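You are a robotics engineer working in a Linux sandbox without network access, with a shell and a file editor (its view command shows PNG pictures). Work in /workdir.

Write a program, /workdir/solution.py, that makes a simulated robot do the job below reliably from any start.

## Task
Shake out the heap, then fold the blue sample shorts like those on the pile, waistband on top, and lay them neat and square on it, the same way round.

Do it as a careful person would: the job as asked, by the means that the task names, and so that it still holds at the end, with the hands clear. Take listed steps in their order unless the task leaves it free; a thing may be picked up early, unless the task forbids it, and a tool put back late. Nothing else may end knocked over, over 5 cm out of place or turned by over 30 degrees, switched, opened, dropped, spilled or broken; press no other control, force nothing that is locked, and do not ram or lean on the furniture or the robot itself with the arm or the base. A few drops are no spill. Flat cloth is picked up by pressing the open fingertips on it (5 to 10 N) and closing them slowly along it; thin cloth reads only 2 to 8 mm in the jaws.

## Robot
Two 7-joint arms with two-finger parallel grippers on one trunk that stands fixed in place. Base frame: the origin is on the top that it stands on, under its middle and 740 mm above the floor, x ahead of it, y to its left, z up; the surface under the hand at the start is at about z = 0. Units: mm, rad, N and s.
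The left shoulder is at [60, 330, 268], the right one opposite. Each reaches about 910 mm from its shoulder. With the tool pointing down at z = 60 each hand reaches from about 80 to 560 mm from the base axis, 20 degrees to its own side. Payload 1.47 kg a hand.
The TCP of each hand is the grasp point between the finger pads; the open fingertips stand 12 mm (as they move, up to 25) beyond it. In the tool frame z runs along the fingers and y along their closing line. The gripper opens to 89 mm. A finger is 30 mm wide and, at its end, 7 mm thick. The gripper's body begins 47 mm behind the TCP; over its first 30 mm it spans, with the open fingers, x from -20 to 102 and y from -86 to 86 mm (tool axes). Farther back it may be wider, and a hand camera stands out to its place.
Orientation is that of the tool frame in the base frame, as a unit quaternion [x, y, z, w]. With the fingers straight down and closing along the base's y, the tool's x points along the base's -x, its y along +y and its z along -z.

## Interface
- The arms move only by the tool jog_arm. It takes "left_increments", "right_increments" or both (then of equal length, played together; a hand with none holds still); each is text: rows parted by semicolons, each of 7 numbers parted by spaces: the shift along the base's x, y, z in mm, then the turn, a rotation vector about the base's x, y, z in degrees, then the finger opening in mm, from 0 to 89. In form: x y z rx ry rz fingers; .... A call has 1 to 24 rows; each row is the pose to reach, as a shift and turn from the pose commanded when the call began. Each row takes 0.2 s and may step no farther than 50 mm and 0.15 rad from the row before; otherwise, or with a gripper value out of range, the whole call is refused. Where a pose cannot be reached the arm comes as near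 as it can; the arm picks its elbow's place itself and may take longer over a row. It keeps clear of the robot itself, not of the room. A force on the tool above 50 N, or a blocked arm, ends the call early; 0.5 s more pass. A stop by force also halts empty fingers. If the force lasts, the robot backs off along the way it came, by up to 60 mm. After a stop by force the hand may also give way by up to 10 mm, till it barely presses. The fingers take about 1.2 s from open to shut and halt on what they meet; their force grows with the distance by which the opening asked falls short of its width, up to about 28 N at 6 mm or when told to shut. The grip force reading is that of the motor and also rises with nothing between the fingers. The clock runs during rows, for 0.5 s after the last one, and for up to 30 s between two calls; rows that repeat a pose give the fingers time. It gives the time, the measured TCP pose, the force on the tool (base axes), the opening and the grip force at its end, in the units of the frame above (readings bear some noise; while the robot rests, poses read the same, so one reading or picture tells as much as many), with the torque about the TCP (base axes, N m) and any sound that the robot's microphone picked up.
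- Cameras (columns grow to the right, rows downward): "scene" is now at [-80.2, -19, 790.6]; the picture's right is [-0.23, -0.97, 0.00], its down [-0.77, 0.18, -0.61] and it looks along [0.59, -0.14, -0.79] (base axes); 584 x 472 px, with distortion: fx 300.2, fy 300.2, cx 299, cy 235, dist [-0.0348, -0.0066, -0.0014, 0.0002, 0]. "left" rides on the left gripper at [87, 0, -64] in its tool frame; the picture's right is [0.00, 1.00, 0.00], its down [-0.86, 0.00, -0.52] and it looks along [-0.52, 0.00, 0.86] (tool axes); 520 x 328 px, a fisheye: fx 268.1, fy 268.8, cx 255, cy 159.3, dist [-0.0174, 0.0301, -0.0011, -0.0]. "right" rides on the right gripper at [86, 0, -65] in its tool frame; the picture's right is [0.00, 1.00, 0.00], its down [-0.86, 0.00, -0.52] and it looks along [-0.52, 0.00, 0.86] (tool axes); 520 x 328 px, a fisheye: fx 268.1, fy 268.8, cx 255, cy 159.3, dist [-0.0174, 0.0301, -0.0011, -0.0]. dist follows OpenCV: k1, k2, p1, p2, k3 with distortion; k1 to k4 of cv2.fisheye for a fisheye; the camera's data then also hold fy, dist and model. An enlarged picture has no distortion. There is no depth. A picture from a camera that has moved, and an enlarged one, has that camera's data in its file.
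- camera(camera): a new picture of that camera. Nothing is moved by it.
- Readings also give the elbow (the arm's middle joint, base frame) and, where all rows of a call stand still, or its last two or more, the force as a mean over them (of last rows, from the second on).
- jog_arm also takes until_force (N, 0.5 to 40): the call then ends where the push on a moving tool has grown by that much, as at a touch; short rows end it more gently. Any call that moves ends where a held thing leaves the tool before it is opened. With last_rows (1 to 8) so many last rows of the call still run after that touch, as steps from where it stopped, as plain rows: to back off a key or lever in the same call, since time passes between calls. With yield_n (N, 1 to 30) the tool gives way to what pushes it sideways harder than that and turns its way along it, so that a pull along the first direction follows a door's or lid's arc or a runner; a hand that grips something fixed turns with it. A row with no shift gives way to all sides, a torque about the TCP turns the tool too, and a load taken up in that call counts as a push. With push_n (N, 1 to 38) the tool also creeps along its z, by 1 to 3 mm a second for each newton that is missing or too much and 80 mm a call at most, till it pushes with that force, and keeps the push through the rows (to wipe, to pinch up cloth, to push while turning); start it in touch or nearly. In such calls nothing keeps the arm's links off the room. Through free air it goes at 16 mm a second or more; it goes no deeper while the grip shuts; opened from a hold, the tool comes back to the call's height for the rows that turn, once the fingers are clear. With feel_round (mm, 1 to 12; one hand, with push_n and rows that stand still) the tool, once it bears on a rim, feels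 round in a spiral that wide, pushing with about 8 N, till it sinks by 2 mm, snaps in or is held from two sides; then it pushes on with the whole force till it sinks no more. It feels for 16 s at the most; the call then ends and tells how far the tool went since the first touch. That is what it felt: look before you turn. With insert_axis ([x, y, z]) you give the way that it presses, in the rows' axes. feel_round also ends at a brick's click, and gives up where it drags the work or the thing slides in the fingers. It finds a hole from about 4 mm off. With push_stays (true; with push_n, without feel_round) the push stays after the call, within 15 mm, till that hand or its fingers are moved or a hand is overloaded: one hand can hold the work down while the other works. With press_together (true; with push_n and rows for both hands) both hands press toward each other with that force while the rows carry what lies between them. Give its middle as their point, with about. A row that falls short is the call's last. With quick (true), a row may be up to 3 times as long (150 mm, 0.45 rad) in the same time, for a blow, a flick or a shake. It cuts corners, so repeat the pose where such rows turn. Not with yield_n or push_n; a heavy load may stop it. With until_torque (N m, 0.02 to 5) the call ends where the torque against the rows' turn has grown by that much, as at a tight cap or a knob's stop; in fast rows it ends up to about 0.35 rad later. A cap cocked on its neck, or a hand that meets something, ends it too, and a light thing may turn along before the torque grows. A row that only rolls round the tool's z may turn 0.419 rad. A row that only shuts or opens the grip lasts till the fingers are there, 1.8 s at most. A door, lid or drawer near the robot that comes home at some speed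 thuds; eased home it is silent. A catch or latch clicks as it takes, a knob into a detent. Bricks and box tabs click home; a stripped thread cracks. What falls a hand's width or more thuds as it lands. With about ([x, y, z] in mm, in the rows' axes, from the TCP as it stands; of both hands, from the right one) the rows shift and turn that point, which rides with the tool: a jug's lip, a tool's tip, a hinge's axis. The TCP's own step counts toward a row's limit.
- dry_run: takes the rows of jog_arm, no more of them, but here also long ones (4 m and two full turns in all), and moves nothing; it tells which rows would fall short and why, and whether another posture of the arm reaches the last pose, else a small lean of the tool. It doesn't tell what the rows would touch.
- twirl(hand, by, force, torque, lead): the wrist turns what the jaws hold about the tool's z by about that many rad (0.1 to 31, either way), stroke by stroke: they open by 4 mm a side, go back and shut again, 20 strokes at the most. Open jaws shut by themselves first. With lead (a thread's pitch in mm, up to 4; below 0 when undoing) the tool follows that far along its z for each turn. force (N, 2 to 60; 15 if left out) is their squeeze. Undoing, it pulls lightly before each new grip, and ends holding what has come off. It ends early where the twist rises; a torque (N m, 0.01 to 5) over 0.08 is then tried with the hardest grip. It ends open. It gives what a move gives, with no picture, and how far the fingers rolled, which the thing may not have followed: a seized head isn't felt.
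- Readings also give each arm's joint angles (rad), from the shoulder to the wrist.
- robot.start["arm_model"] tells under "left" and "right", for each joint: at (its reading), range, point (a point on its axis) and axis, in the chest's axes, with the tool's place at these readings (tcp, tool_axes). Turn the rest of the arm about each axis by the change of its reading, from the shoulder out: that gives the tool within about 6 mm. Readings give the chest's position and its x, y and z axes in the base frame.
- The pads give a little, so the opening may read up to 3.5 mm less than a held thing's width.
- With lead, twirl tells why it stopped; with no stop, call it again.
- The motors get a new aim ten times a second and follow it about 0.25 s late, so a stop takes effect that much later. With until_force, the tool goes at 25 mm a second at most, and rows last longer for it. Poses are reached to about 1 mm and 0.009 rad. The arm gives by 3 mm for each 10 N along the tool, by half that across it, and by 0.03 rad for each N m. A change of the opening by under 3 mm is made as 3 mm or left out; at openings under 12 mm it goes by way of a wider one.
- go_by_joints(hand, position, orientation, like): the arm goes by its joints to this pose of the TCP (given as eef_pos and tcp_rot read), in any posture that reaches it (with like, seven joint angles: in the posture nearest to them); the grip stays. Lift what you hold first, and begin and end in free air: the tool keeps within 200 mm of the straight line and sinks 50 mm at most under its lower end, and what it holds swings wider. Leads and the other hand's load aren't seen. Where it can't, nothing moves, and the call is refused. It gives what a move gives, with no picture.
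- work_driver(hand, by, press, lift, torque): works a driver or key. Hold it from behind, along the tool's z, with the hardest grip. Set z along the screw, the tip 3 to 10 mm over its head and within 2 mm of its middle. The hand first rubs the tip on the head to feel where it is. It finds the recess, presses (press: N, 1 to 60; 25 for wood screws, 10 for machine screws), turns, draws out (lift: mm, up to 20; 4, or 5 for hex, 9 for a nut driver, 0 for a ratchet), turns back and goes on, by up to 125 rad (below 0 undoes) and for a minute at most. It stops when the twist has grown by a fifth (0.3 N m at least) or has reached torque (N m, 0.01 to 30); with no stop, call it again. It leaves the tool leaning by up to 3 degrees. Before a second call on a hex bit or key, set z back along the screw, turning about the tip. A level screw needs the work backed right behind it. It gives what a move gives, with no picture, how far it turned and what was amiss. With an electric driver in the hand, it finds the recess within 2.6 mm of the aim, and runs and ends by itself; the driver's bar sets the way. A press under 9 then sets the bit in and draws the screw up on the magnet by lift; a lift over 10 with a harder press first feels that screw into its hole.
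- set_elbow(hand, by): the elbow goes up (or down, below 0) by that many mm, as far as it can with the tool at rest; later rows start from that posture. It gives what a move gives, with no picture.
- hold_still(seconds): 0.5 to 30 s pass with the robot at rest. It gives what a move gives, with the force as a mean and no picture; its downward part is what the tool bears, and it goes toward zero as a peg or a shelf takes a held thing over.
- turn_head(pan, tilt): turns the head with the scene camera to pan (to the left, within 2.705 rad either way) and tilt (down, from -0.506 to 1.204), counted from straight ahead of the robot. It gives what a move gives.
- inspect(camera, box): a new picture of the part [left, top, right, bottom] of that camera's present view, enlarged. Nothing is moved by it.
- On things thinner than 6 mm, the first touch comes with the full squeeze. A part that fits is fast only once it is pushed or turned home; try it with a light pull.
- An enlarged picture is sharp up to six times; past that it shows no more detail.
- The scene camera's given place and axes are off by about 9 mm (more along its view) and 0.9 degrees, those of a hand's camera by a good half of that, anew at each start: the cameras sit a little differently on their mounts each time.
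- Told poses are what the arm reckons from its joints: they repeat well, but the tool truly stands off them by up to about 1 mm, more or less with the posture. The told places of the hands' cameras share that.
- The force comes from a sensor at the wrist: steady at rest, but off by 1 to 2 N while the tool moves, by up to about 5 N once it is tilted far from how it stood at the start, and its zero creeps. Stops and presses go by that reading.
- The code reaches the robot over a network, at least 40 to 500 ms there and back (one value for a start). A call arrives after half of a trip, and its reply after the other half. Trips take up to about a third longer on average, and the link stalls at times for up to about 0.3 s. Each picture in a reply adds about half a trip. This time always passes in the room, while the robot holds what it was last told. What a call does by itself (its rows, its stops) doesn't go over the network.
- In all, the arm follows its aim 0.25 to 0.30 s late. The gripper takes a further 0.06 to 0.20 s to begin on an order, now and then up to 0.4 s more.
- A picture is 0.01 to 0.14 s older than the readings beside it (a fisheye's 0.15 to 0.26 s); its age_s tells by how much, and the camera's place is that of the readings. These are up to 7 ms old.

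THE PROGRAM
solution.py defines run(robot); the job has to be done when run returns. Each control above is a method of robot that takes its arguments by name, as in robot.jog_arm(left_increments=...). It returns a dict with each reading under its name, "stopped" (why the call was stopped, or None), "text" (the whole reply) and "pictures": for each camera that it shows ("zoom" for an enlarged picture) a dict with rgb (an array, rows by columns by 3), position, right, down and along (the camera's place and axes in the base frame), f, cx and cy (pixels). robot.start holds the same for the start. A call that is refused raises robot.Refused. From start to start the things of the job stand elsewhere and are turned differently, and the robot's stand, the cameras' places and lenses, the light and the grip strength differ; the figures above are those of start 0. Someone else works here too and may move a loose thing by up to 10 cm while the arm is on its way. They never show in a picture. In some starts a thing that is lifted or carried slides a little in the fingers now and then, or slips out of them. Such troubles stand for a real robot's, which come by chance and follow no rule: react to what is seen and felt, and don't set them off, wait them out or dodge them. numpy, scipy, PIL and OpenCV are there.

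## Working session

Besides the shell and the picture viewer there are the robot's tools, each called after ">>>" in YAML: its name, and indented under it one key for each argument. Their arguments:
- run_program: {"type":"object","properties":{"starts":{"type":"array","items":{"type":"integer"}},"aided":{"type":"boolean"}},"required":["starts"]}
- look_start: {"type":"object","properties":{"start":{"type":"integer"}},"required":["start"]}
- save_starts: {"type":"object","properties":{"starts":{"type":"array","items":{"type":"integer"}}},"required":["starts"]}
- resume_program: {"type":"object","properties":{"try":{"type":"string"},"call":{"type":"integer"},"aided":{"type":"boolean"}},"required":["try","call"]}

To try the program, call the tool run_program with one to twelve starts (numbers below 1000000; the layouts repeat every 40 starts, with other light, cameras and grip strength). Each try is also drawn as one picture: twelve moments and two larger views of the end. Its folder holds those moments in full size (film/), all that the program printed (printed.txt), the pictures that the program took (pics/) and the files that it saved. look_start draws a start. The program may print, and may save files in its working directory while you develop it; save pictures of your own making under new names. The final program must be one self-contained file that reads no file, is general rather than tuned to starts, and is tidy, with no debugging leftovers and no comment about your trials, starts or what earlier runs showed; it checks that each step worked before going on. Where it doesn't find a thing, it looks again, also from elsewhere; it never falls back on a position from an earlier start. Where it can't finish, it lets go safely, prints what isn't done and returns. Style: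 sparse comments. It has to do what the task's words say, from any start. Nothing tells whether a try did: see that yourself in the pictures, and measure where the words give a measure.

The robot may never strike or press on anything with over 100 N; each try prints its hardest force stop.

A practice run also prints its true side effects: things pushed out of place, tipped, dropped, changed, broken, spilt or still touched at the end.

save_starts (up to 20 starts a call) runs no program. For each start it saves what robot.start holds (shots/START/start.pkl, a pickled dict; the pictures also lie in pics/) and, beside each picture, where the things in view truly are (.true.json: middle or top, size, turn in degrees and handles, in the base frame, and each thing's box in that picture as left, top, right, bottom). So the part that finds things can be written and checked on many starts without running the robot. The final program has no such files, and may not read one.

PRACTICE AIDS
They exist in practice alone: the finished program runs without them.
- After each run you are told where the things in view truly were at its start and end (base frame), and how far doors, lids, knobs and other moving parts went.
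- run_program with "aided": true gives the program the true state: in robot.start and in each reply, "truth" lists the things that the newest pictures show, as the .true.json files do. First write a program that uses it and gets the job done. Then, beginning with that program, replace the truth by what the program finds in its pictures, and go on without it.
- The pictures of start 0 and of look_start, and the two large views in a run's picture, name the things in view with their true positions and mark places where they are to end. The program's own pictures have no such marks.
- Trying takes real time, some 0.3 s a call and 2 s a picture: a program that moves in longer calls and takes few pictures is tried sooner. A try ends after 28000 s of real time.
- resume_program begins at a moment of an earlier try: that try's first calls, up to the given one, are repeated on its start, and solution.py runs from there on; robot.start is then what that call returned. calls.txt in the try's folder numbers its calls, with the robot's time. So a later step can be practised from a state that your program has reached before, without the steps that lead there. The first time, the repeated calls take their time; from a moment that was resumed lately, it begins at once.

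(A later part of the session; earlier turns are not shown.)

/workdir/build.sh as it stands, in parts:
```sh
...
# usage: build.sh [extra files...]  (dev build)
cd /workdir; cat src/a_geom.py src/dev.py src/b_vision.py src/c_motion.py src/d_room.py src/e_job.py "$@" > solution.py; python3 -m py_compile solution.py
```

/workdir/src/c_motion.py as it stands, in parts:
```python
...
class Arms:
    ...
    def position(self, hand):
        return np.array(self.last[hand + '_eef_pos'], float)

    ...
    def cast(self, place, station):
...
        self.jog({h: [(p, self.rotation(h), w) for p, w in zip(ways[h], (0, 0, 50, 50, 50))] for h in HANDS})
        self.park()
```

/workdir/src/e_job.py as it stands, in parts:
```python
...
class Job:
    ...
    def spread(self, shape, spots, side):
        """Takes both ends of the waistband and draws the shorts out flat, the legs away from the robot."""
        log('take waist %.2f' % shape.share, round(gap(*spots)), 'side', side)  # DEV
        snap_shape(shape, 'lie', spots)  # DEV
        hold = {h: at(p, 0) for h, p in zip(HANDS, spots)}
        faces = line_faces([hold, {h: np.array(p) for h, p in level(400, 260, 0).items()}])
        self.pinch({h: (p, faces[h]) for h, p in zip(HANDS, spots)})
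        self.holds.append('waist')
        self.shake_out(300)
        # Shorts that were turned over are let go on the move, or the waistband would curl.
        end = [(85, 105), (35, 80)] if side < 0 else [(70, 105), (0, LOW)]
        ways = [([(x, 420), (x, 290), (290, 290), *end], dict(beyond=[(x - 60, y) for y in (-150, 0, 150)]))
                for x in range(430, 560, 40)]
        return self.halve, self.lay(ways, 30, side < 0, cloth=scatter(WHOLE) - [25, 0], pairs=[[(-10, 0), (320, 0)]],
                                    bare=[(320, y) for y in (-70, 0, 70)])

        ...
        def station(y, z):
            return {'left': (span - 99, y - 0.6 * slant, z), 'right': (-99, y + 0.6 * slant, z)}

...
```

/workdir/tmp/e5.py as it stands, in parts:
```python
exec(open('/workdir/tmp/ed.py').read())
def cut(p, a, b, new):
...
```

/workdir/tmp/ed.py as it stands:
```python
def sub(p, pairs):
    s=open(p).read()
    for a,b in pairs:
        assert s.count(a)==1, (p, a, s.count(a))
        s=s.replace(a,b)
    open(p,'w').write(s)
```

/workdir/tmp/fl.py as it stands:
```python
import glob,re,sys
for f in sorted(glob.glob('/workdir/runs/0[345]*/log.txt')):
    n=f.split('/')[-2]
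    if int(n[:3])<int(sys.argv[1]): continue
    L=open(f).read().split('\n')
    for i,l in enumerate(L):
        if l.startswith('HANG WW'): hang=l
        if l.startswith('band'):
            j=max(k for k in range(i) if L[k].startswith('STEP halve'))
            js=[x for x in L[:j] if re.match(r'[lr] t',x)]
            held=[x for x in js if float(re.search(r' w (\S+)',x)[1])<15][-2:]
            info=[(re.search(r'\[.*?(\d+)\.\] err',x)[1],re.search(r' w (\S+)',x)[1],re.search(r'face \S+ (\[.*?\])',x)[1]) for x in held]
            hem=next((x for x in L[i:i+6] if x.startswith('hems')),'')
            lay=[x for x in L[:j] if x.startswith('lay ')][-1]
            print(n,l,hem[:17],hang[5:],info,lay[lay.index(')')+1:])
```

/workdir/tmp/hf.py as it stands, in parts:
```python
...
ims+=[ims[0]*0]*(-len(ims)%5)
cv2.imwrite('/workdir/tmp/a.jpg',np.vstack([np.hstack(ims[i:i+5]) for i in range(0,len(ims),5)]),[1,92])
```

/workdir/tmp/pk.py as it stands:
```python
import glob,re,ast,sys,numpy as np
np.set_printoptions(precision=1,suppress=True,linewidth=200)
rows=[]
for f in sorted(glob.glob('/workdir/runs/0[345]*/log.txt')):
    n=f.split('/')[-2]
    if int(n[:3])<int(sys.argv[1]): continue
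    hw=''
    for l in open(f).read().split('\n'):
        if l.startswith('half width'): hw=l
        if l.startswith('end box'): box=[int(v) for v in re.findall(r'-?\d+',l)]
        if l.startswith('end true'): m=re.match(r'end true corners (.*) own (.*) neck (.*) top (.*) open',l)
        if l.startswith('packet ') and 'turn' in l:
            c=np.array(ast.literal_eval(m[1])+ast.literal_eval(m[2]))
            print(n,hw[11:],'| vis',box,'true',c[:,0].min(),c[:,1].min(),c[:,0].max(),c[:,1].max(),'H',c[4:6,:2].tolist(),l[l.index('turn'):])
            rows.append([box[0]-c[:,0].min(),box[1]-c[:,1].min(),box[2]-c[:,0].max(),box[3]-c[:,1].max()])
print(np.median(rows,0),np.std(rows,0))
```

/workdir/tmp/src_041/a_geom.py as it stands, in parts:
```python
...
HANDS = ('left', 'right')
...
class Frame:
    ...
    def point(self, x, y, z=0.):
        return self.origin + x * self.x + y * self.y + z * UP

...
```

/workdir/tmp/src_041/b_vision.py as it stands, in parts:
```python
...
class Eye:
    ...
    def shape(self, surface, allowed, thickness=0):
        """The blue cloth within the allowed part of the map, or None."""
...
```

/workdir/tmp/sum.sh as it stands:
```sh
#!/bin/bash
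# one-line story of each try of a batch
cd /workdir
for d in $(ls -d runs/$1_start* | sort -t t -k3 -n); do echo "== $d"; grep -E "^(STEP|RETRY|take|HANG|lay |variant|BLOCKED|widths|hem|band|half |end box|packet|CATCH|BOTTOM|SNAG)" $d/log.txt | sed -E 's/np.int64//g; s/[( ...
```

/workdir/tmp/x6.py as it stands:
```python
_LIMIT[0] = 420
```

```bash
cd /workdir && python3 - <<'E'
exec(open('/workdir/tmp/ed.py').read())
sub('src/c_motion.py',[('''        """Lets go on the way to a station, so that the cloth falls toward it."""
        ways = {h: np.linspace(self.position(h), place.point(*station[h]), 6)[1:] for h in HANDS}
''','''        """Lets go while passing through a station, so that the cloth falls on toward the robot."""
        ways = {h: np.linspace(self.position(h), place.point(*np.subtract(station[h], (45, 0, 24))), 6)[1:] for h in HANDS}
''')])
sub('src/e_job.py',[("end = [(85, 105), (-10, 56)] if","end = [(85, 105), (35, 80)] if")])
E
./build.sh tmp/x6.py; timeout 500 python3 tmp/t8.py 0 3 22 27 39 105 229 2>&1 | cut -c1-200; timeout 200 python3 tmp/t7.py 3 2>&1 | tail -4 | cut -c1-200;  timeout 200 python3 tmp/t6.py 3 0 2>&1 | tail -4 | cut -c1-200
```

```text
0 arrange 47 [{' [ 295. -170.    0.] 12.0 | lay (500, 240.0, 420) [ 295. -170.    0.] 12.0 | 
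    | arrange 1 Non [460. -65.   0.] 10.0 | arrange 44 [{' [ 340. -260.    0.] 42.0 | lay (470, 149.99933633186515, 420) [ 340. -260.    0.] 42.0 apart 86 lean 45 ry -440 6.3s
3 arrange 10 [{' [ 250. -170.    0.] 0.0 | lay (380, 240.0, 420) [ 250. -170.    0.] 0.0 | 
    | arrange 0 Non [ 370. -110.    0.] 0.0 | arrange 38 [{' [190. -95.   0.] 0.0 | lay (430, 150.0, 420) [190. -95.   0.] 0.0 apart 86 lean 22 ry -440 6.1s
22 arrange 10 [{' [ 250. -170.    0.] 0.0 | lay (380, 240.0, 420) [ 250. -170.    0.] 0.0 | 
    | arrange 0 Non [370. -95.   0.] 0.0 | arrange 43 [{' [190. -95.   0.] 0.0 | lay (430, 150.0, 420) [190. -95.   0.] 0.0 apart 86 lean 22 ry -440 6.2s
27 arrange 34 [{' [ 325. -125.    0.] 42.0 | lay (380, 240.0, 420) [ 325. -125.    0.] 42.0 | 
    | arrange 1 Non [460. -65.   0.] 10.0 | arrange 34 [{' [ 310. -230.    0.] 42.0 | lay (470, 149.99933633186518, 420) [ 310. -230.    0.] 42.0 apart 86 lean 42 ry -440 6.3s
39 arrange 58 [{' [ 295. -170.    0.] 12.0 | lay (500, 240.0, 420) [ 295. -170.    0.] 12.0 | 
    | arrange 1 Non [ 460. -110.    0.] 10.0 | arrange 60 [{' [ 340. -260.    0.] 42.0 | lay (470, 149.99933633186515, 420) [ 340. -260.    0.] 42.0 apart 86 lean 45 ry -440 6.1s
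105 arrange 107 [{' [310. -35.   0.] 42.0 | lay (380, 240.0, 420) [310. -35.   0.] 42.0 | 
    | arrange 2 Non [490. -50.   0.] 10.0 | arrange 98 [{' [ 340. -140.    0.] 42.0 | lay (430, 149.99933633186518, 420) [ 340. -140.    0.] 42.0 apart 86 lean 48 ry -440 6.1s
229 arrange 30 [{' [ 325. -155.    0.] 18.0 | lay (440, 240.0, 420) [ 325. -155.    0.] 18.0 | 
    | arrange 1 Non [460. -65.   0.] 10.0 | arrange 48 [{' [ 310. -230.    0.] 42.0 | lay (470, 149.99933633186518, 420) [ 310. -230.    0.] 42.0 apart 86 lean 42 ry -440 6.1s
l t71.8 [330. 210. 520.] face 89 [-1.  1.] q [ 0.4 -0.4  0.   1.5 -0.   2.   2. ] e0 wall 208 apart 313
r t71.8 [ 330. -210.  520.] face -90 [-1. -1.] q [ 0.4 -0.4  0.   1.5 -0.   2.   2. ] e0 wall 208 apart 313
BOTTOM 477 [np.int64(245), np.int64(245), np.int64(245), np.int64(245), np.int64(245)]
time
3  22% 1% | open [190. -50.] 0 half [160. -65.] -50 min 31 lean [0. 3.]
0  4% 0% | open [ 325. -215.] 36 half [ 325. -305.] 20 min 14 lean [21.  3.]
```

>>> run_program:
  starts: [156,157,158,159,160,162,163,172,173,174,186,189]
  aided: true

```text
start 156: the program ran to its end; ended at 271 s after 167 calls; force stops 0; side effects: none; picture: runs/044_start156/film.png
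truly, at the start (base frame, mm): blue sample shorts middle [319.0, -173.0, 28.0], its own corners (two of the hem, then the upper outer ends) [[323.0, -205.0, 1.0], [315.0, -109.0, 1.0], [326.0, -119.0, 15.0], [355.0, -142.0, 1.0]], the middle of its top edge [301.0, -93.0, 41.0], 24% lying open; folded shorts middle [310.0, 218.0, 30.0], turned 76.0 degrees; folded shorts middle [303.0, 214.0, 14.0], turned 73.0 degrees; sample board middle [304.0, 215.0, 3.0], turned 75.0 degrees
truly, at the end (base frame, mm): blue sample shorts middle [308.0, 199.0, 47.0], its own corners (two of the hem, then the upper outer ends) [[301.0, 330.0, 40.0], [285.0, 340.0, 46.0], [201.0, 258.0, 30.0], [211.0, 269.0, 55.0]], the middle of its top edge [164.0, 126.0, 58.0], 31% lying open; folded shorts middle [312.0, 217.0, 30.0], turned 76.0 degrees
The shorts lie folded on the pile.

start 157: the program ran to its end; ended at 348 s after 212 calls; force stops 0; side effects: none; picture: runs/044_start157/film.png
truly, at the start (base frame, mm): blue sample shorts middle [487.0, -187.0, 32.0], its own corners (two of the hem, then the upper outer ends) [[429.0, -187.0, 1.0], [539.0, -257.0, 2.0], [549.0, -198.0, 2.0], [460.0, -95.0, 1.0]], the middle of its top edge [565.0, -114.0, 4.0], 23% lying open; folded shorts middle [200.0, 113.0, 30.0], turned 139.0 degrees; folded shorts middle [201.0, 104.0, 14.0], turned 136.0 degrees; sample board middle [201.0, 106.0, 3.0], turned 138.0 degrees
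truly, at the end (base frame, mm): blue sample shorts middle [217.0, 110.0, 48.0], its own corners (two of the hem, then the upper outer ends) [[87.0, 170.0, 38.0], [91.0, 166.0, 63.0], [119.0, 23.0, 40.0], [109.0, 57.0, 54.0]], the middle of its top edge [218.0, -45.0, 60.0], 32% lying open
Trying again: a pinch came up empty.
Trying again: the tip of the hanging shorts cannot be seen.
The shorts lie folded on the pile.

start 158: the program ran to its end; ended at 363 s after 233 calls; force stops 0; side effects: none; picture: runs/044_start158/film.png
truly, at the start (base frame, mm): blue sample shorts middle [484.0, -178.0, 28.0], its own corners (two of the hem, then the upper outer ends) [[457.0, -158.0, 1.0], [531.0, -220.0, 1.0], [516.0, -220.0, 15.0], [480.0, -225.0, 1.0]], the middle of its top edge [552.0, -221.0, 41.0], 24% lying open; folded shorts middle [288.0, 120.0, 30.0], turned 144.0 degrees; folded shorts middle [290.0, 112.0, 14.0], turned 142.0 degrees; sample board middle [289.0, 114.0, 3.0], turned 143.0 degrees
truly, at the end (base frame, mm): blue sample shorts middle [308.0, 118.0, 48.0], its own corners (two of the hem, then the upper outer ends) [[168.0, 165.0, 39.0], [172.0, 124.0, 44.0], [205.0, 49.0, 41.0], [211.0, 61.0, 63.0]], the middle of its top edge [315.0, -40.0, 60.0], 31% lying open
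The shorts lie folded on the pile.

start 159: the program ran to its end; ended at 284 s after 180 calls; force stops 0; side effects: none; picture: runs/044_start159/film.png
truly, at the start (base frame, mm): blue sample shorts middle [484.0, -177.0, 28.0], its own corners (two of the hem, then the upper outer ends) [[458.0, -157.0, 1.0], [532.0, -219.0, 1.0], [517.0, -219.0, 15.0], [480.0, -225.0, 1.0]], the middle of its top edge [553.0, -220.0, 41.0], 24% lying open; folded shorts middle [301.0, 83.0, 30.0], turned 131.0 degrees; folded shorts middle [301.0, 75.0, 14.0], turned 129.0 degrees; sample board middle [301.0, 77.0, 3.0], turned 130.0 degrees; graded nest leaflet middle [543.0, -826.0, 120.0], turned 135.0 degrees
truly, at the end (base frame, mm): blue sample shorts middle [318.0, 75.0, 48.0], its own corners (two of the hem, then the upper outer ends) [[209.0, 156.0, 39.0], [186.0, 127.0, 47.0], [205.0, 20.0, 33.0], [205.0, 29.0, 56.0]], the middle of its top edge [302.0, -89.0, 52.0], 31% lying open
The shorts lie folded on the pile.

start 160: the program ran to its end; ended at 431 s after 291 calls; force stops 0; side effects: none; picture: runs/044_start160/film.png
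truly, at the start (base frame, mm): blue sample shorts middle [487.0, -187.0, 32.0], its own corners (two of the hem, then the upper outer ends) [[429.0, -187.0, 1.0], [539.0, -257.0, 2.0], [549.0, -198.0, 2.0], [460.0, -95.0, 1.0]], the middle of its top edge [565.0, -114.0, 4.0], 23% lying open; folded shorts middle [239.0, 113.0, 30.0], turned 153.0 degrees; folded shorts middle [242.0, 105.0, 14.0], turned 151.0 degrees; sample board middle [241.0, 107.0, 3.0], turned 152.0 degrees; graded nest leaflet middle [543.0, -826.0, 120.0], turned 135.0 degrees
truly, at the end (base frame, mm): blue sample shorts middle [387.0, -136.0, 14.0], its own corners (two of the hem, then the upper outer ends) [[204.0, 11.0, 40.0], [490.0, -310.0, 9.0], [595.0, -146.0, 10.0], [392.0, 68.0, 16.0]], the middle of its top edge [499.0, -36.0, 5.0], 59% lying open
Trying again: the folded shorts are not square with the pile.
Not done: the shorts are not folded on the pile, as time.

start 162: the program ran to its end; ended at 317 s after 190 calls; force stops 0; side effects: none; picture: runs/044_start162/film.png
truly, at the start (base frame, mm): blue sample shorts middle [317.0, -167.0, 28.0], its own corners (two of the hem, then the upper outer ends) [[313.0, -135.0, 1.0], [321.0, -231.0, 1.0], [310.0, -221.0, 15.0], [281.0, -198.0, 1.0]], the middle of its top edge [335.0, -247.0, 41.0], 24% lying open; folded shorts middle [375.0, 301.0, 30.0], turned 92.0 degrees; folded shorts middle [370.0, 295.0, 14.0], turned 90.0 degrees; sample board middle [371.0, 296.0, 3.0], turned 91.0 degrees
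truly, at the end (base frame, mm): blue sample shorts middle [383.0, 287.0, 47.0], its own corners (two of the hem, then the upper outer ends) [[340.0, 426.0, 39.0], [319.0, 413.0, 48.0], [251.0, 287.0, 37.0], [270.0, 336.0, 59.0]], the middle of its top edge [272.0, 184.0, 67.0], 32% lying open; folded shorts middle [378.0, 301.0, 30.0], turned 93.0 degrees; folded shorts middle [371.0, 295.0, 14.0], turned 90.0 degrees; sample board middle [371.0, 296.0, 3.0], turned 91.0 degrees
The shorts lie folded on the pile.

start 163: the program ran to its end; ended at 548 s after 331 calls; force stops 0; side effects: none; picture: runs/044_start163/film.png
truly, at the start (base frame, mm): blue sample shorts middle [311.0, -177.0, 32.0], its own corners (two of the hem, then the upper outer ends) [[271.0, -136.0, 1.0], [299.0, -263.0, 2.0], [348.0, -228.0, 2.0], [358.0, -92.0, 1.0]], the middle of its top edge [419.0, -180.0, 4.0], 23% lying open; folded shorts middle [306.0, 154.0, 30.0], turned 82.0 degrees; folded shorts middle [299.0, 148.0, 14.0], turned 80.0 degrees; sample board middle [301.0, 149.0, 3.0], turned 81.0 degrees
truly, at the end (base frame, mm): blue sample shorts middle [309.0, 133.0, 47.0], its own corners (two of the hem, then the upper outer ends) [[281.0, 279.0, 42.0], [256.0, 259.0, 54.0], [185.0, 171.0, 38.0], [212.0, 201.0, 51.0]], the middle of its top edge [180.0, 52.0, 60.0], 33% lying open
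Trying again: the halves do not lie on each other.
Trying again: the shorts do not lie flat.
The shorts lie folded on the pile.

start 172: the program ran to its end; ended at 270 s after 174 calls; force stops 0; side effects: none; picture: runs/044_start172/film.png
truly, at the start (base frame, mm): blue sample shorts middle [486.0, -169.0, 32.0], its own corners (two of the hem, then the upper outer ends) [[544.0, -169.0, 1.0], [434.0, -99.0, 2.0], [424.0, -159.0, 2.0], [513.0, -262.0, 1.0]], the middle of its top edge [408.0, -242.0, 4.0], 23% lying open; folded shorts middle [197.0, 114.0, 30.0], turned 134.0 degrees; folded shorts middle [197.0, 106.0, 14.0], turned 131.0 degrees; sample board middle [197.0, 108.0, 3.0], turned 133.0 degrees
truly, at the end (base frame, mm): blue sample shorts middle [209.0, 114.0, 47.0], its own corners (two of the hem, then the upper outer ends) [[83.0, 205.0, 28.0], [76.0, 165.0, 45.0], [107.0, 34.0, 41.0], [97.0, 58.0, 58.0]], the middle of its top edge [201.0, -44.0, 60.0], 33% lying open
The shorts lie folded on the pile.

start 173: the program ran to its end; ended at 464 s after 303 calls; force stops 0; side effects: none; picture: runs/044_start173/film.png
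truly, at the start (base frame, mm): blue sample shorts middle [319.0, -173.0, 28.0], its own corners (two of the hem, then the upper outer ends) [[323.0, -205.0, 1.0], [315.0, -109.0, 1.0], [326.0, -119.0, 15.0], [355.0, -142.0, 1.0]], the middle of its top edge [301.0, -93.0, 41.0], 24% lying open; folded shorts middle [325.0, 274.0, 30.0], turned 73.0 degrees; folded shorts middle [317.0, 270.0, 14.0], turned 70.0 degrees
truly, at the end (base frame, mm): blue sample shorts middle [260.0, -101.0, 13.0], its own corners (two of the hem, then the upper outer ends) [[225.0, 115.0, 2.0], [248.0, -369.0, 2.0], [420.0, -118.0, 7.0], [177.0, 69.0, 9.0]], the middle of its top edge [300.0, -14.0, 1.0], 42% lying open; folded shorts middle [328.0, 273.0, 30.0], turned 74.0 degrees; folded shorts middle [319.0, 269.0, 14.0], turned 71.0 degrees; sample board middle [319.0, 271.0, 3.0], turned 71.0 degrees
Trying again: the folded shorts are not square with the pile.
Not done: the shorts are not folded on the pile, as time.

start 174: the program ran to its end; ended at 285 s after 182 calls; force stops 0; side effects: none; picture: runs/044_start174/film.png
truly, at the start (base frame, mm): blue sample shorts middle [486.0, -169.0, 32.0], its own corners (two of the hem, then the upper outer ends) [[544.0, -169.0, 1.0], [434.0, -99.0, 2.0], [424.0, -158.0, 2.0], [513.0, -261.0, 1.0]], the middle of its top edge [408.0, -242.0, 4.0], 23% lying open; graded nest leaflet middle [543.0, -826.0, 120.0], turned 135.0 degrees; folded shorts middle [185.0, 159.0, 30.0], turned 140.0 degrees
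truly, at the end (base frame, mm): blue sample shorts middle [203.0, 158.0, 50.0], its own corners (two of the hem, then the upper outer ends) [[81.0, 244.0, 42.0], [80.0, 162.0, 50.0], [120.0, 89.0, 39.0], [121.0, 124.0, 84.0]], the middle of its top edge [259.0, 64.0, 62.0], 30% lying open
The shorts lie folded on the pile.

start 186: the program ran to its end; ended at 276 s after 166 calls; force stops 0; side effects: none; picture: runs/044_start186/film.png
truly, at the start (base frame, mm): blue sample shorts middle [317.0, -167.0, 28.0], its own corners (two of the hem, then the upper outer ends) [[313.0, -135.0, 1.0], [321.0, -231.0, 1.0], [310.0, -221.0, 15.0], [281.0, -198.0, 1.0]], the middle of its top edge [335.0, -247.0, 41.0], 24% lying open
truly, at the end (base frame, mm): blue sample shorts middle [309.0, 295.0, 48.0], its own corners (two of the hem, then the upper outer ends) [[234.0, 410.0, 39.0], [211.0, 392.0, 47.0], [185.0, 287.0, 35.0], [197.0, 328.0, 48.0]], the middle of its top edge [215.0, 179.0, 64.0], 31% lying open; folded shorts middle [298.0, 314.0, 30.0], turned 104.0 degrees; folded shorts middle [293.0, 306.0, 14.0], turned 102.0 degrees; sample board middle [293.0, 308.0, 3.0], turned 103.0 degrees
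The shorts lie folded on the pile.

start 189: the program ran to its end; ended at 244 s after 166 calls; force stops 0; side effects: none; picture: runs/044_start189/film.png
truly, at the start (base frame, mm): blue sample shorts middle [451.0, -152.0, 32.0], its own corners (two of the hem, then the upper outer ends) [[394.0, -152.0, 1.0], [504.0, -222.0, 2.0], [513.0, -162.0, 2.0], [424.0, -59.0, 1.0]], the middle of its top edge [530.0, -79.0, 4.0], 23% lying open; folded shorts middle [214.0, 80.0, 30.0], turned 142.0 degrees; folded shorts middle [215.0, 72.0, 14.0], turned 140.0 degrees; sample board middle [215.0, 74.0, 3.0], turned 141.0 degrees; graded nest leaflet middle [507.0, -790.0, 120.0], turned 135.0 degrees
truly, at the end (base frame, mm): blue sample shorts middle [227.0, 80.0, 49.0], its own corners (two of the hem, then the upper outer ends) [[110.0, 152.0, 38.0], [89.0, 118.0, 53.0], [136.0, 1.0, 37.0], [118.0, 17.0, 58.0]], the middle of its top edge [233.0, -78.0, 59.0], 32% lying open
The shorts lie folded on the pile.
```

```bash
cd /workdir && tmp/sum.sh 044; python3 tmp/pk.py 44; python3 tmp/fl.py 44
```

```text
== runs/044_start156
o17; take one 0.28; --; c2.4; H-; B 455 [250 250 235 210 175]; H-; c3.2; HH; B 482 [360 400 405 415 395]; lay; o110; take waist 0.57 260 side -1; WW; lay; HALVE@96 t149; band 304; hems [381 376] [23 -19]; hems [376 376] [-5 -5]; hem 376; widths waist 6.0 legs 4.1; STACK@124 t200; half misfit 5.3 astray 23; half fit 5.3 top 33 [[387 229 15] [384 230 4] [5 144 7] [13 146 30]]; half width 223 widest 242 slant 5.5; end box [-125 -113] [114 117]; INSPECT@161 t266; end box [-126 -108] [114 116]; packet [-4 -7 -16 1] misfit 3.9 astray 3 turn -0.9; 
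== runs/044_start157
o18; take one 0.29; RETRY a pinch came up empty; o34; take one 0.28; --; RETRY the tip of the hanging shorts cannot be seen; o82; take one 0.28; --; c2.5; H-; B 317 [125 135 160 185 200]; H-; c2.5; HH; B 485 [415 420 430 445 430]; lay; o184; take waist 0.63 239 side -1; WW; lay; HALVE@140 t227; band 282; hems [378 379] [28 -40]; hems [371 371] [46 46]; hem 371; widths waist 7.6 legs 6.5; STACK@167 t274; half misfit 5.1 astray 24; half fit 5.1 top 35 [[393 237 21] [376 225 1] [2 125 8] [15 145 33]]; half width 217 widest 233 slant 7.3; end box [-116 -117] [135 116]; INSPECT@204 t341; end box [-122 -115] [131 117]; packet [-8 -0 1 2] misfit 4.2 astray 3 turn -0.8; 
== runs/044_start158
o17; take one 0.29; --; c2.1; -H; B 446 [165 225 290 285 265]; -H; c2.1; HH; B 483 [185 230 285 270 230]; H-; c3.9; HW; B 485 [310 300 210 190 150]; -W; c1.5; HW; B 469 [280 275 260 175 130]; H-; c2.4; HH; B 464 [325 320 335 335 330]; lay; o211; take waist 0.67 252 side -1; WW; lay; HALVE@173 t258; band 301; hems [384 372] [5 -18]; hem 372; widths waist 7.2 legs 4.5; STACK@192 t296; half misfit 4.6 astray 17; half fit 4.6 top 42 [[381 241 13] [387 217 2] [7 139 2] [19 134 37]]; half width 209 widest 224 slant 9.0; end box [-124 -118] [124 109]; INSPECT@227 t357; end box [-124 -118] [122 110]; packet [-5 3 -7 -5] misfit 3.8 astray 13 turn -1.1; 
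== runs/044_start159
o18; take one 0.29; --; c2.0; -H; B 459 [120 160 195 200 190]; -H; c0.0; c1.2; HH; B 498 [300 320 330 335 330]; lay; o126; take waist 0.76 255 side -1; WW; lay; HALVE@110 t166; band 306; hems [381 376] [18 -26]; hems [381 381] [2 2]; hem 380; widths waist 8.1 legs 11.2; STACK@137 t213; half misfit 5.4 astray 26; half fit 5.4 top 35 [[382 232 30] [383 221 1] [3 140 1] [5 136 30]]; half width 216 widest 230 slant 7.9; end box [-128 -114] [117 116]; INSPECT@174 t278; end box [-129 -112] [116 116]; packet [-0 -3 -14 1] misfit 4.0 astray 4 turn 1.0; 
== runs/044_start160
o16; take one 0.29; --; c2.3; HH; B 456 [225 275 315 355 345]; -H; c2.3; HH; B 497 [355 370 370 375 375]; lay; o102; take waist 0.65 254 side -1; WW; lay; HALVE@97 t143; band 298; hems [377 366] [11 -35]; hems [372 372] [17 17]; hem 372; widths waist 6.0 legs 3.9; STACK@125 t195; half misfit 4.1 astray 14; half fit 4.1 top 33 [[381 231 10] [380 228 2] [-2 139 4] [16 139 31]]; half width 217 widest 239 slant 6.0; end box [-105 -125] [140 118]; INSPECT@162 t253; end box [-106 -124] [138 117]; packet [-24 9 9 2] misfit 5.9 astray 6 turn -4.6; RETRY the folded shorts are not square with the pile; o261; take one 0.34; --; c2.8; -H; B 244 [115 145 170 195 220]; -H; c4.4; -H; B 381 [150 150 160 160 155]; --; c2.3; -H; B 358 [125 145 215 235 335]; -H; c2.1; HH; B 457 [335 330 335 330 320]; lay; o428; 
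== runs/044_start162
o18; take one 0.27; --; c3.1; H-; B 436 [300 300 200 180 140]; H-; c1.7; HH; B 441 [295 320 330 335 325]; -H; c2.3; HH; B 494 [285 335 340 345 330]; lay; o153; take waist 0.64 256 side -1; WW; lay; HALVE@121 t195; band 292; hems [376 368] [35 1]; hems [373 373] [5 5]; hem 369; widths waist 6.7 legs 4.0; STACK@148 t246; half misfit 6.6 astray 22; half fit 6.6 top 30 [[388 239 28] [376 239 11] [3 129 16] [12 156 25]]; half width 232 widest 250 slant 4.0; end box [-125 -116] [128 124]; INSPECT@184 t311; end box [-127 -114] [128 122]; packet [-3 -1 -1 7] misfit 3.8 astray 7 turn -2.1; 
== runs/044_start163
o17; take one 0.26; --; c3.1; -H; B 426 [200 260 305 355 360]; -H; c3.1; HH; B 496 [355 340 335 350 350]; lay; o113; take waist 0.52 236 side -1; -W; lay; HALVE@95 t159; band 283; hems [362 342] [69 48]; hems [364 364] [13 13]; hem 362; widths waist 5.9 legs 7.4; STACK@123 t208; half misfit 9.0 astray 60; half fit 9.0 top 53 [[382 217 9] [396 156 11] [9 127 5] [11 142 9]]; RETRY the halves do not lie on each other; o213; take waist 0.58 235 side 1; --; lay; HALVE@148 t254; band 286; RETRY the shorts do not lie flat; o258; take one 0.52; H-; c3.1; H-; B 384 [265 250 230 205 180]; --; c2.7; H-; B 357 [285 270 250 185 150]; H-; c2.7; HH; B 469 [315 340 340 355 350]; lay; o388; take waist 0.62 253 side -1; WW; lay; HALVE@261 t428; band 282; hems [372 370] [58 -10]; hems [366 366] [4 4]; hem 366; widths waist 5.1 legs 4.3; STACK@288 t474; half misfit 5.4 astray 28; half fit 5.4 top 28 [[382 239 7] [386 229 2] [5 135 3] [17 157 26]]; half width 225 widest 250 slant 3.9; end box [-126 -108] [127 122]; INSPECT@325 t541; end box [-126 -108] [125 118]; packet [-3 -7 -4 3] misfit 2.0 astray 4 turn -0.6; 
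== runs/044_start172
o16; take one 0.28; --; c2.4; -H; B 292 [155 200 225 245 260]; -H; c2.7; HH; B 486 [325 355 320 310 295]; lay; o110; take waist 0.53 229 side -1; WW; lay; HALVE@97 t143; band 300; hems [368 375] [45 -27]; hems [367 367] [49 49]; hem 367; widths waist 6.9 legs 3.9; STACK@125 t197; half misfit 5.5 astray 14; half fit 5.5 top 43 [[379 243 18] [382 226 1] [-3 126 4] [3 141 40]]; half width 226 widest 240 slant 5.9; end box [-117 -110] [143 117]; INSPECT@164 t264; end box [-121 -111] [141 115]; packet [-9 -4 12 0] misfit 2.8 astray 8 turn 2.6; 
== runs/044_start173
o17; take one 0.28; --; c2.8; H-; B 450 [255 260 245 225 190]; H-; c2.8; HH; B 478 [260 255 245 225 195]; -H; c3.9; HH; B 457 [220 275 235 210 180]; H-; c2.3; HH; B 446 [245 265 270 285 295]; -H; c0.0; c2.1; HH; B 467 [370 385 400 410 350]; lay; o231; take waist 0.73 265 side -1; WW; lay; HALVE@192 t272; band 296; hems [372 379] [32 -22]; hems [373 373] [5 5]; hem 373; widths waist 7.6 legs 3.9; STACK@220 t324; half misfit 5.8 astray 18; half fit 5.8 top 35 [[392 235 12] [378 194 1] [3 128 9] [26 144 32]]; half width 227 widest 247 slant 4.4; end box [-122 -111] [117 117]; INSPECT@256 t388; end box [-120 -110] [115 117]; packet [-10 -5 -14 2] misfit 5.7 astray 3 turn -1.7; RETRY the folded shorts are not square with the pile; o396; take one 0.35; --; c2.3; -H; B 472 [270 315 370 345 310]; lay; o460; 
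== runs/044_start174
o16; take one 0.29; --; c3.6; -H; B 279 [150 175 205 235 260]; -H; c2.4; HH; B 490 [330 390 350 310 250]; H-; c2.4; HH; B 511 [360 335 325 315 365]; lay; o141; take waist 0.60 246 side -1; WW; lay; HALVE@113 t174; band 298; hems [367 373] [39 -10]; hems [365 365] [-13 -13]; hem 365; widths waist 6.4 legs 4.4; STACK@141 t221; half misfit 9.2 astray 39; half fit 9.2 top 55 [[384 237 14] [388 196 12] [48 131 1] [54 140 55]]; half width 235 widest 253 slant 3.2; end box [-116 -113] [135 106]; INSPECT@176 t281; end box [-119 -111] [132 112]; packet [-11 -4 3 -3] misfit 5.5 astray 4 turn 1.6; 
== runs/044_start186
o18; take one 0.27; --; c2.8; H-; B 415 [245 220 245 225 180]; H-; c2.8; HH; B 482 [420 380 375 375 380]; lay; o113; take waist 0.66 262 side -1; WW; lay; HALVE@96 t149; band 302; hems [367 374] [33 -17]; hems [367 367] [0 0]; hem 367; widths waist 8.1 legs 4.0; STACK@123 t197; half misfit 5.1 astray 28; half fit 5.1 top 35 [[399 233 15] [383 218 2] [3 136 2] [14 150 25]]; half width 221 widest 238 slant 6.3; end box [-126 -111] [114 116]; INSPECT@160 t269; end box [-125 -109] [113 114]; packet [-5 -6 -16 -1] misfit 5.3 astray 7 turn 0.9; 
== runs/044_start189
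o16; take one 0.29; --; c2.0; HH; B 450 [245 310 350 395 380]; -H; c2.8; HH; B 509 [325 360 340 320 330]; lay; o97; take waist 0.63 244 side -1; WW; lay; HALVE@94 t133; band 294; hems [376 363] [20 -33]; hems [372 372] [-8 -8]; hem 372; widths waist 5.2 legs 4.0; STACK@122 t180; half misfit 4.5 astray 18; half fit 4.5 top 41 [[378 238 23] [383 229 2] [7 136 3] [0 140 34]]; half width 215 widest 235 slant 6.9; end box [-116 -120] [137 114]; INSPECT@158 t238; end box [-116 -117] [135 115]; packet [-13 2 5 0] misfit 2.8 astray 3 turn -1.8; 
044_start156 223 widest 242 slant 5.5 | vis [-126, -108, 114, 116] true -125 -112 121 113 H [[109, 35], [114, 53]] turn -0.9
044_start157 217 widest 233 slant 7.3 | vis [-122, -115, 131, 117] true -127 -119 127 120 H [[122, 33], [116, 33]] turn -0.8
044_start158 209 widest 224 slant 9.0 | vis [-124, -118, 122, 110] true -126 -122 121 111 H [[121, 33], [93, 64]] turn -1.1
044_start159 216 widest 230 slant 7.9 | vis [-129, -112, 116, 116] true -134 -102 114 113 H [[113, 23], [106, 59]] turn 1.0
044_start160 217 widest 239 slant 6.0 | vis [-106, -124, 138, 117] true -111 -128 134 118 H [[125, 1], [125, 19]] turn -4.6
044_start162 232 widest 250 slant 4.0 | vis [-127, -114, 128, 122] true -125 -120 136 120 H [[129, 28], [116, 49]] turn -2.1
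044_start163 225 widest 250 slant 3.9 | vis [-126, -108, 125, 118] true -128 -112 135 120 H [[124, 41], [100, 63]] turn -0.6
044_start172 226 widest 240 slant 5.9 | vis [-121, -111, 141, 115] true -126 -111 144 120 H [[144, 21], [120, 54]] turn 2.6
044_start173 227 widest 247 slant 4.4 | vis [-120, -110, 115, 117] true -119 -115 125 118 H [[125, 48], [106, 50]] turn -1.7
044_start174 235 widest 253 slant 3.2 | vis [-119, -111, 132, 112] true -125 -108 134 101 H [[134, 4], [81, 67]] turn 1.6
044_start186 221 widest 238 slant 6.3 | vis [-125, -109, 113, 114] true -127 -112 110 111 H [[110, 37], [97, 64]] turn 0.9
044_start189 215 widest 235 slant 6.9 | vis [-116, -117, 135, 115] true -123 -121 125 113 H [[125, 8], [120, 48]] turn -1.8
[ 3.5  4.  -0.5  0.5] [2.9 4.3 6.1 3.9]
044_start156 band 304 hems [381. 376.]  WW 263 388 379 18 9 [('143', '4.3', '[ 0. -0.]'), ('105', '4.1', '[-7. -3.]')]  [190. -95.   0.] 0.0
044_start157 band 282 hems [378. 379.]  WW 250 391 378 13 14 [('105', '8.0', '[-0. -0.]'), ('105', '4.4', '[1. 0.]')]  [ 340. -260.    0.] 42.0
044_start158 band 301 hems [384. 372.]  WW 252 388 387 13 17 [('143', '4.5', '[-0. -0.]'), ('105', '8.1', '[-0. -0.]')]  [ 340. -260.    0.] 42.0
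044_start159 band 306 hems [381. 376.]  WW 260 395 387 19 14 [('143', '2.3', '[-0. -0.]'), ('105', '8.8', '[-0. -0.]')]  [ 340. -260.    0.] 42.0
044_start160 band 298 hems [377. 366.]  WW 262 383 386 10 20 [('143', '3.7', '[-0.  0.]'), ('105', '3.2', '[-0.  0.]')]  [ 340. -260.    0.] 42.0
044_start162 band 292 hems [376. 368.]  WW 267 385 390 5 26 [('105', '9.2', '[0. 0.]'), ('105', '4.0', '[-7. -3.]')]  [190. -95.   0.] 0.0
044_start163 band 283 hems [362. 342.]  WW 267 385 390 5 26 [('143', '2.3', '[ 0. -1.]'), ('105', '4.3', '[-8. -3.]')]  [ 190. -110.    0.] 0.0
044_start163 band 286  WW 267 385 390 5 26 [('71', '4.3', '[-1.  3.]'), ('33', '3.1', '[-15. -16.]')]  [190. -50.   0.] 0.0
044_start163 band 282 hems [372. 370.]  WW 263 391 387 8 21 [('143', '4.3', '[-0. -0.]'), ('105', '4.3', '[-8. -3.]')]  [ 190. -110.    0.] 0.0
044_start172 band 300 hems [368. 375.]  WW 246 372 390 8 12 [('105', '3.3', '[ 1. -1.]'), ('105', '3.9', '[0. 0.]')]  [ 325. -245.    0.] 42.0
044_start173 band 296 hems [372. 379.]  WW 274 387 376 16 22 [('105', '3.7', '[ 0. -0.]'), ('105', '4.8', '[-8. -4.]')]  [190. -95.   0.] 0.0
044_start174 band 298 hems [367. 373.]  WW 252 386 368 24 21 [('107', '3.6', '[0. 0.]'), ('105', '4.8', '[0. 0.]')]  [ 310. -200.    0.] 36.0
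044_start186 band 302 hems [367. 374.]  WW 266 401 370 24 15 [('115', '8.4', '[0. 0.]'), ('105', '5.9', '[-2. -2.]')]  [190. -50.   0.] 0.0
044_start189 band 294 hems [376. 363.]  WW 246 405 384 16 15 [('143', '2.8', '[ 0. -0.]'), ('105', '3.2', '[-0.  0.]')]  [ 340. -260.    0.] 48.0
```

```bash
cd /workdir && cat > tmp/en.py <<'E'
import cv2,glob,sys,numpy as np
ims=[]
for d in sorted(glob.glob('/workdir/runs/%s_start*'%sys.argv[1])):
    es=sorted(glob.glob(d+'/v*_end.jpg')); hs=sorted(glob.glob(d+'/v*_half.jpg'))
    if not es: continue
    e=cv2.resize(cv2.imread(es[-1])[20:620,20:620],(380,380),interpolation=cv2.INTER_AREA)
    h=cv2.imread(hs[-1]); h=cv2.resize(h,(int(h.shape[1]*380/h.shape[0]),380),interpolation=cv2.INTER_AREA)
    im=np.hstack([h,e]); cv2.putText(im,d[-3:],(3,370),0,0.9,(0,0,255),2); ims.append(im)
while len(ims)%3: ims.append(0*ims[0])
cv2.imwrite('/workdir/tmp/a.jpg',np.vstack([np.hstack(ims[i:i+3]) for i in range(0,len(ims),3)]),[1,90])
E
python3 tmp/en.py 044
```

```text
(no output)
```

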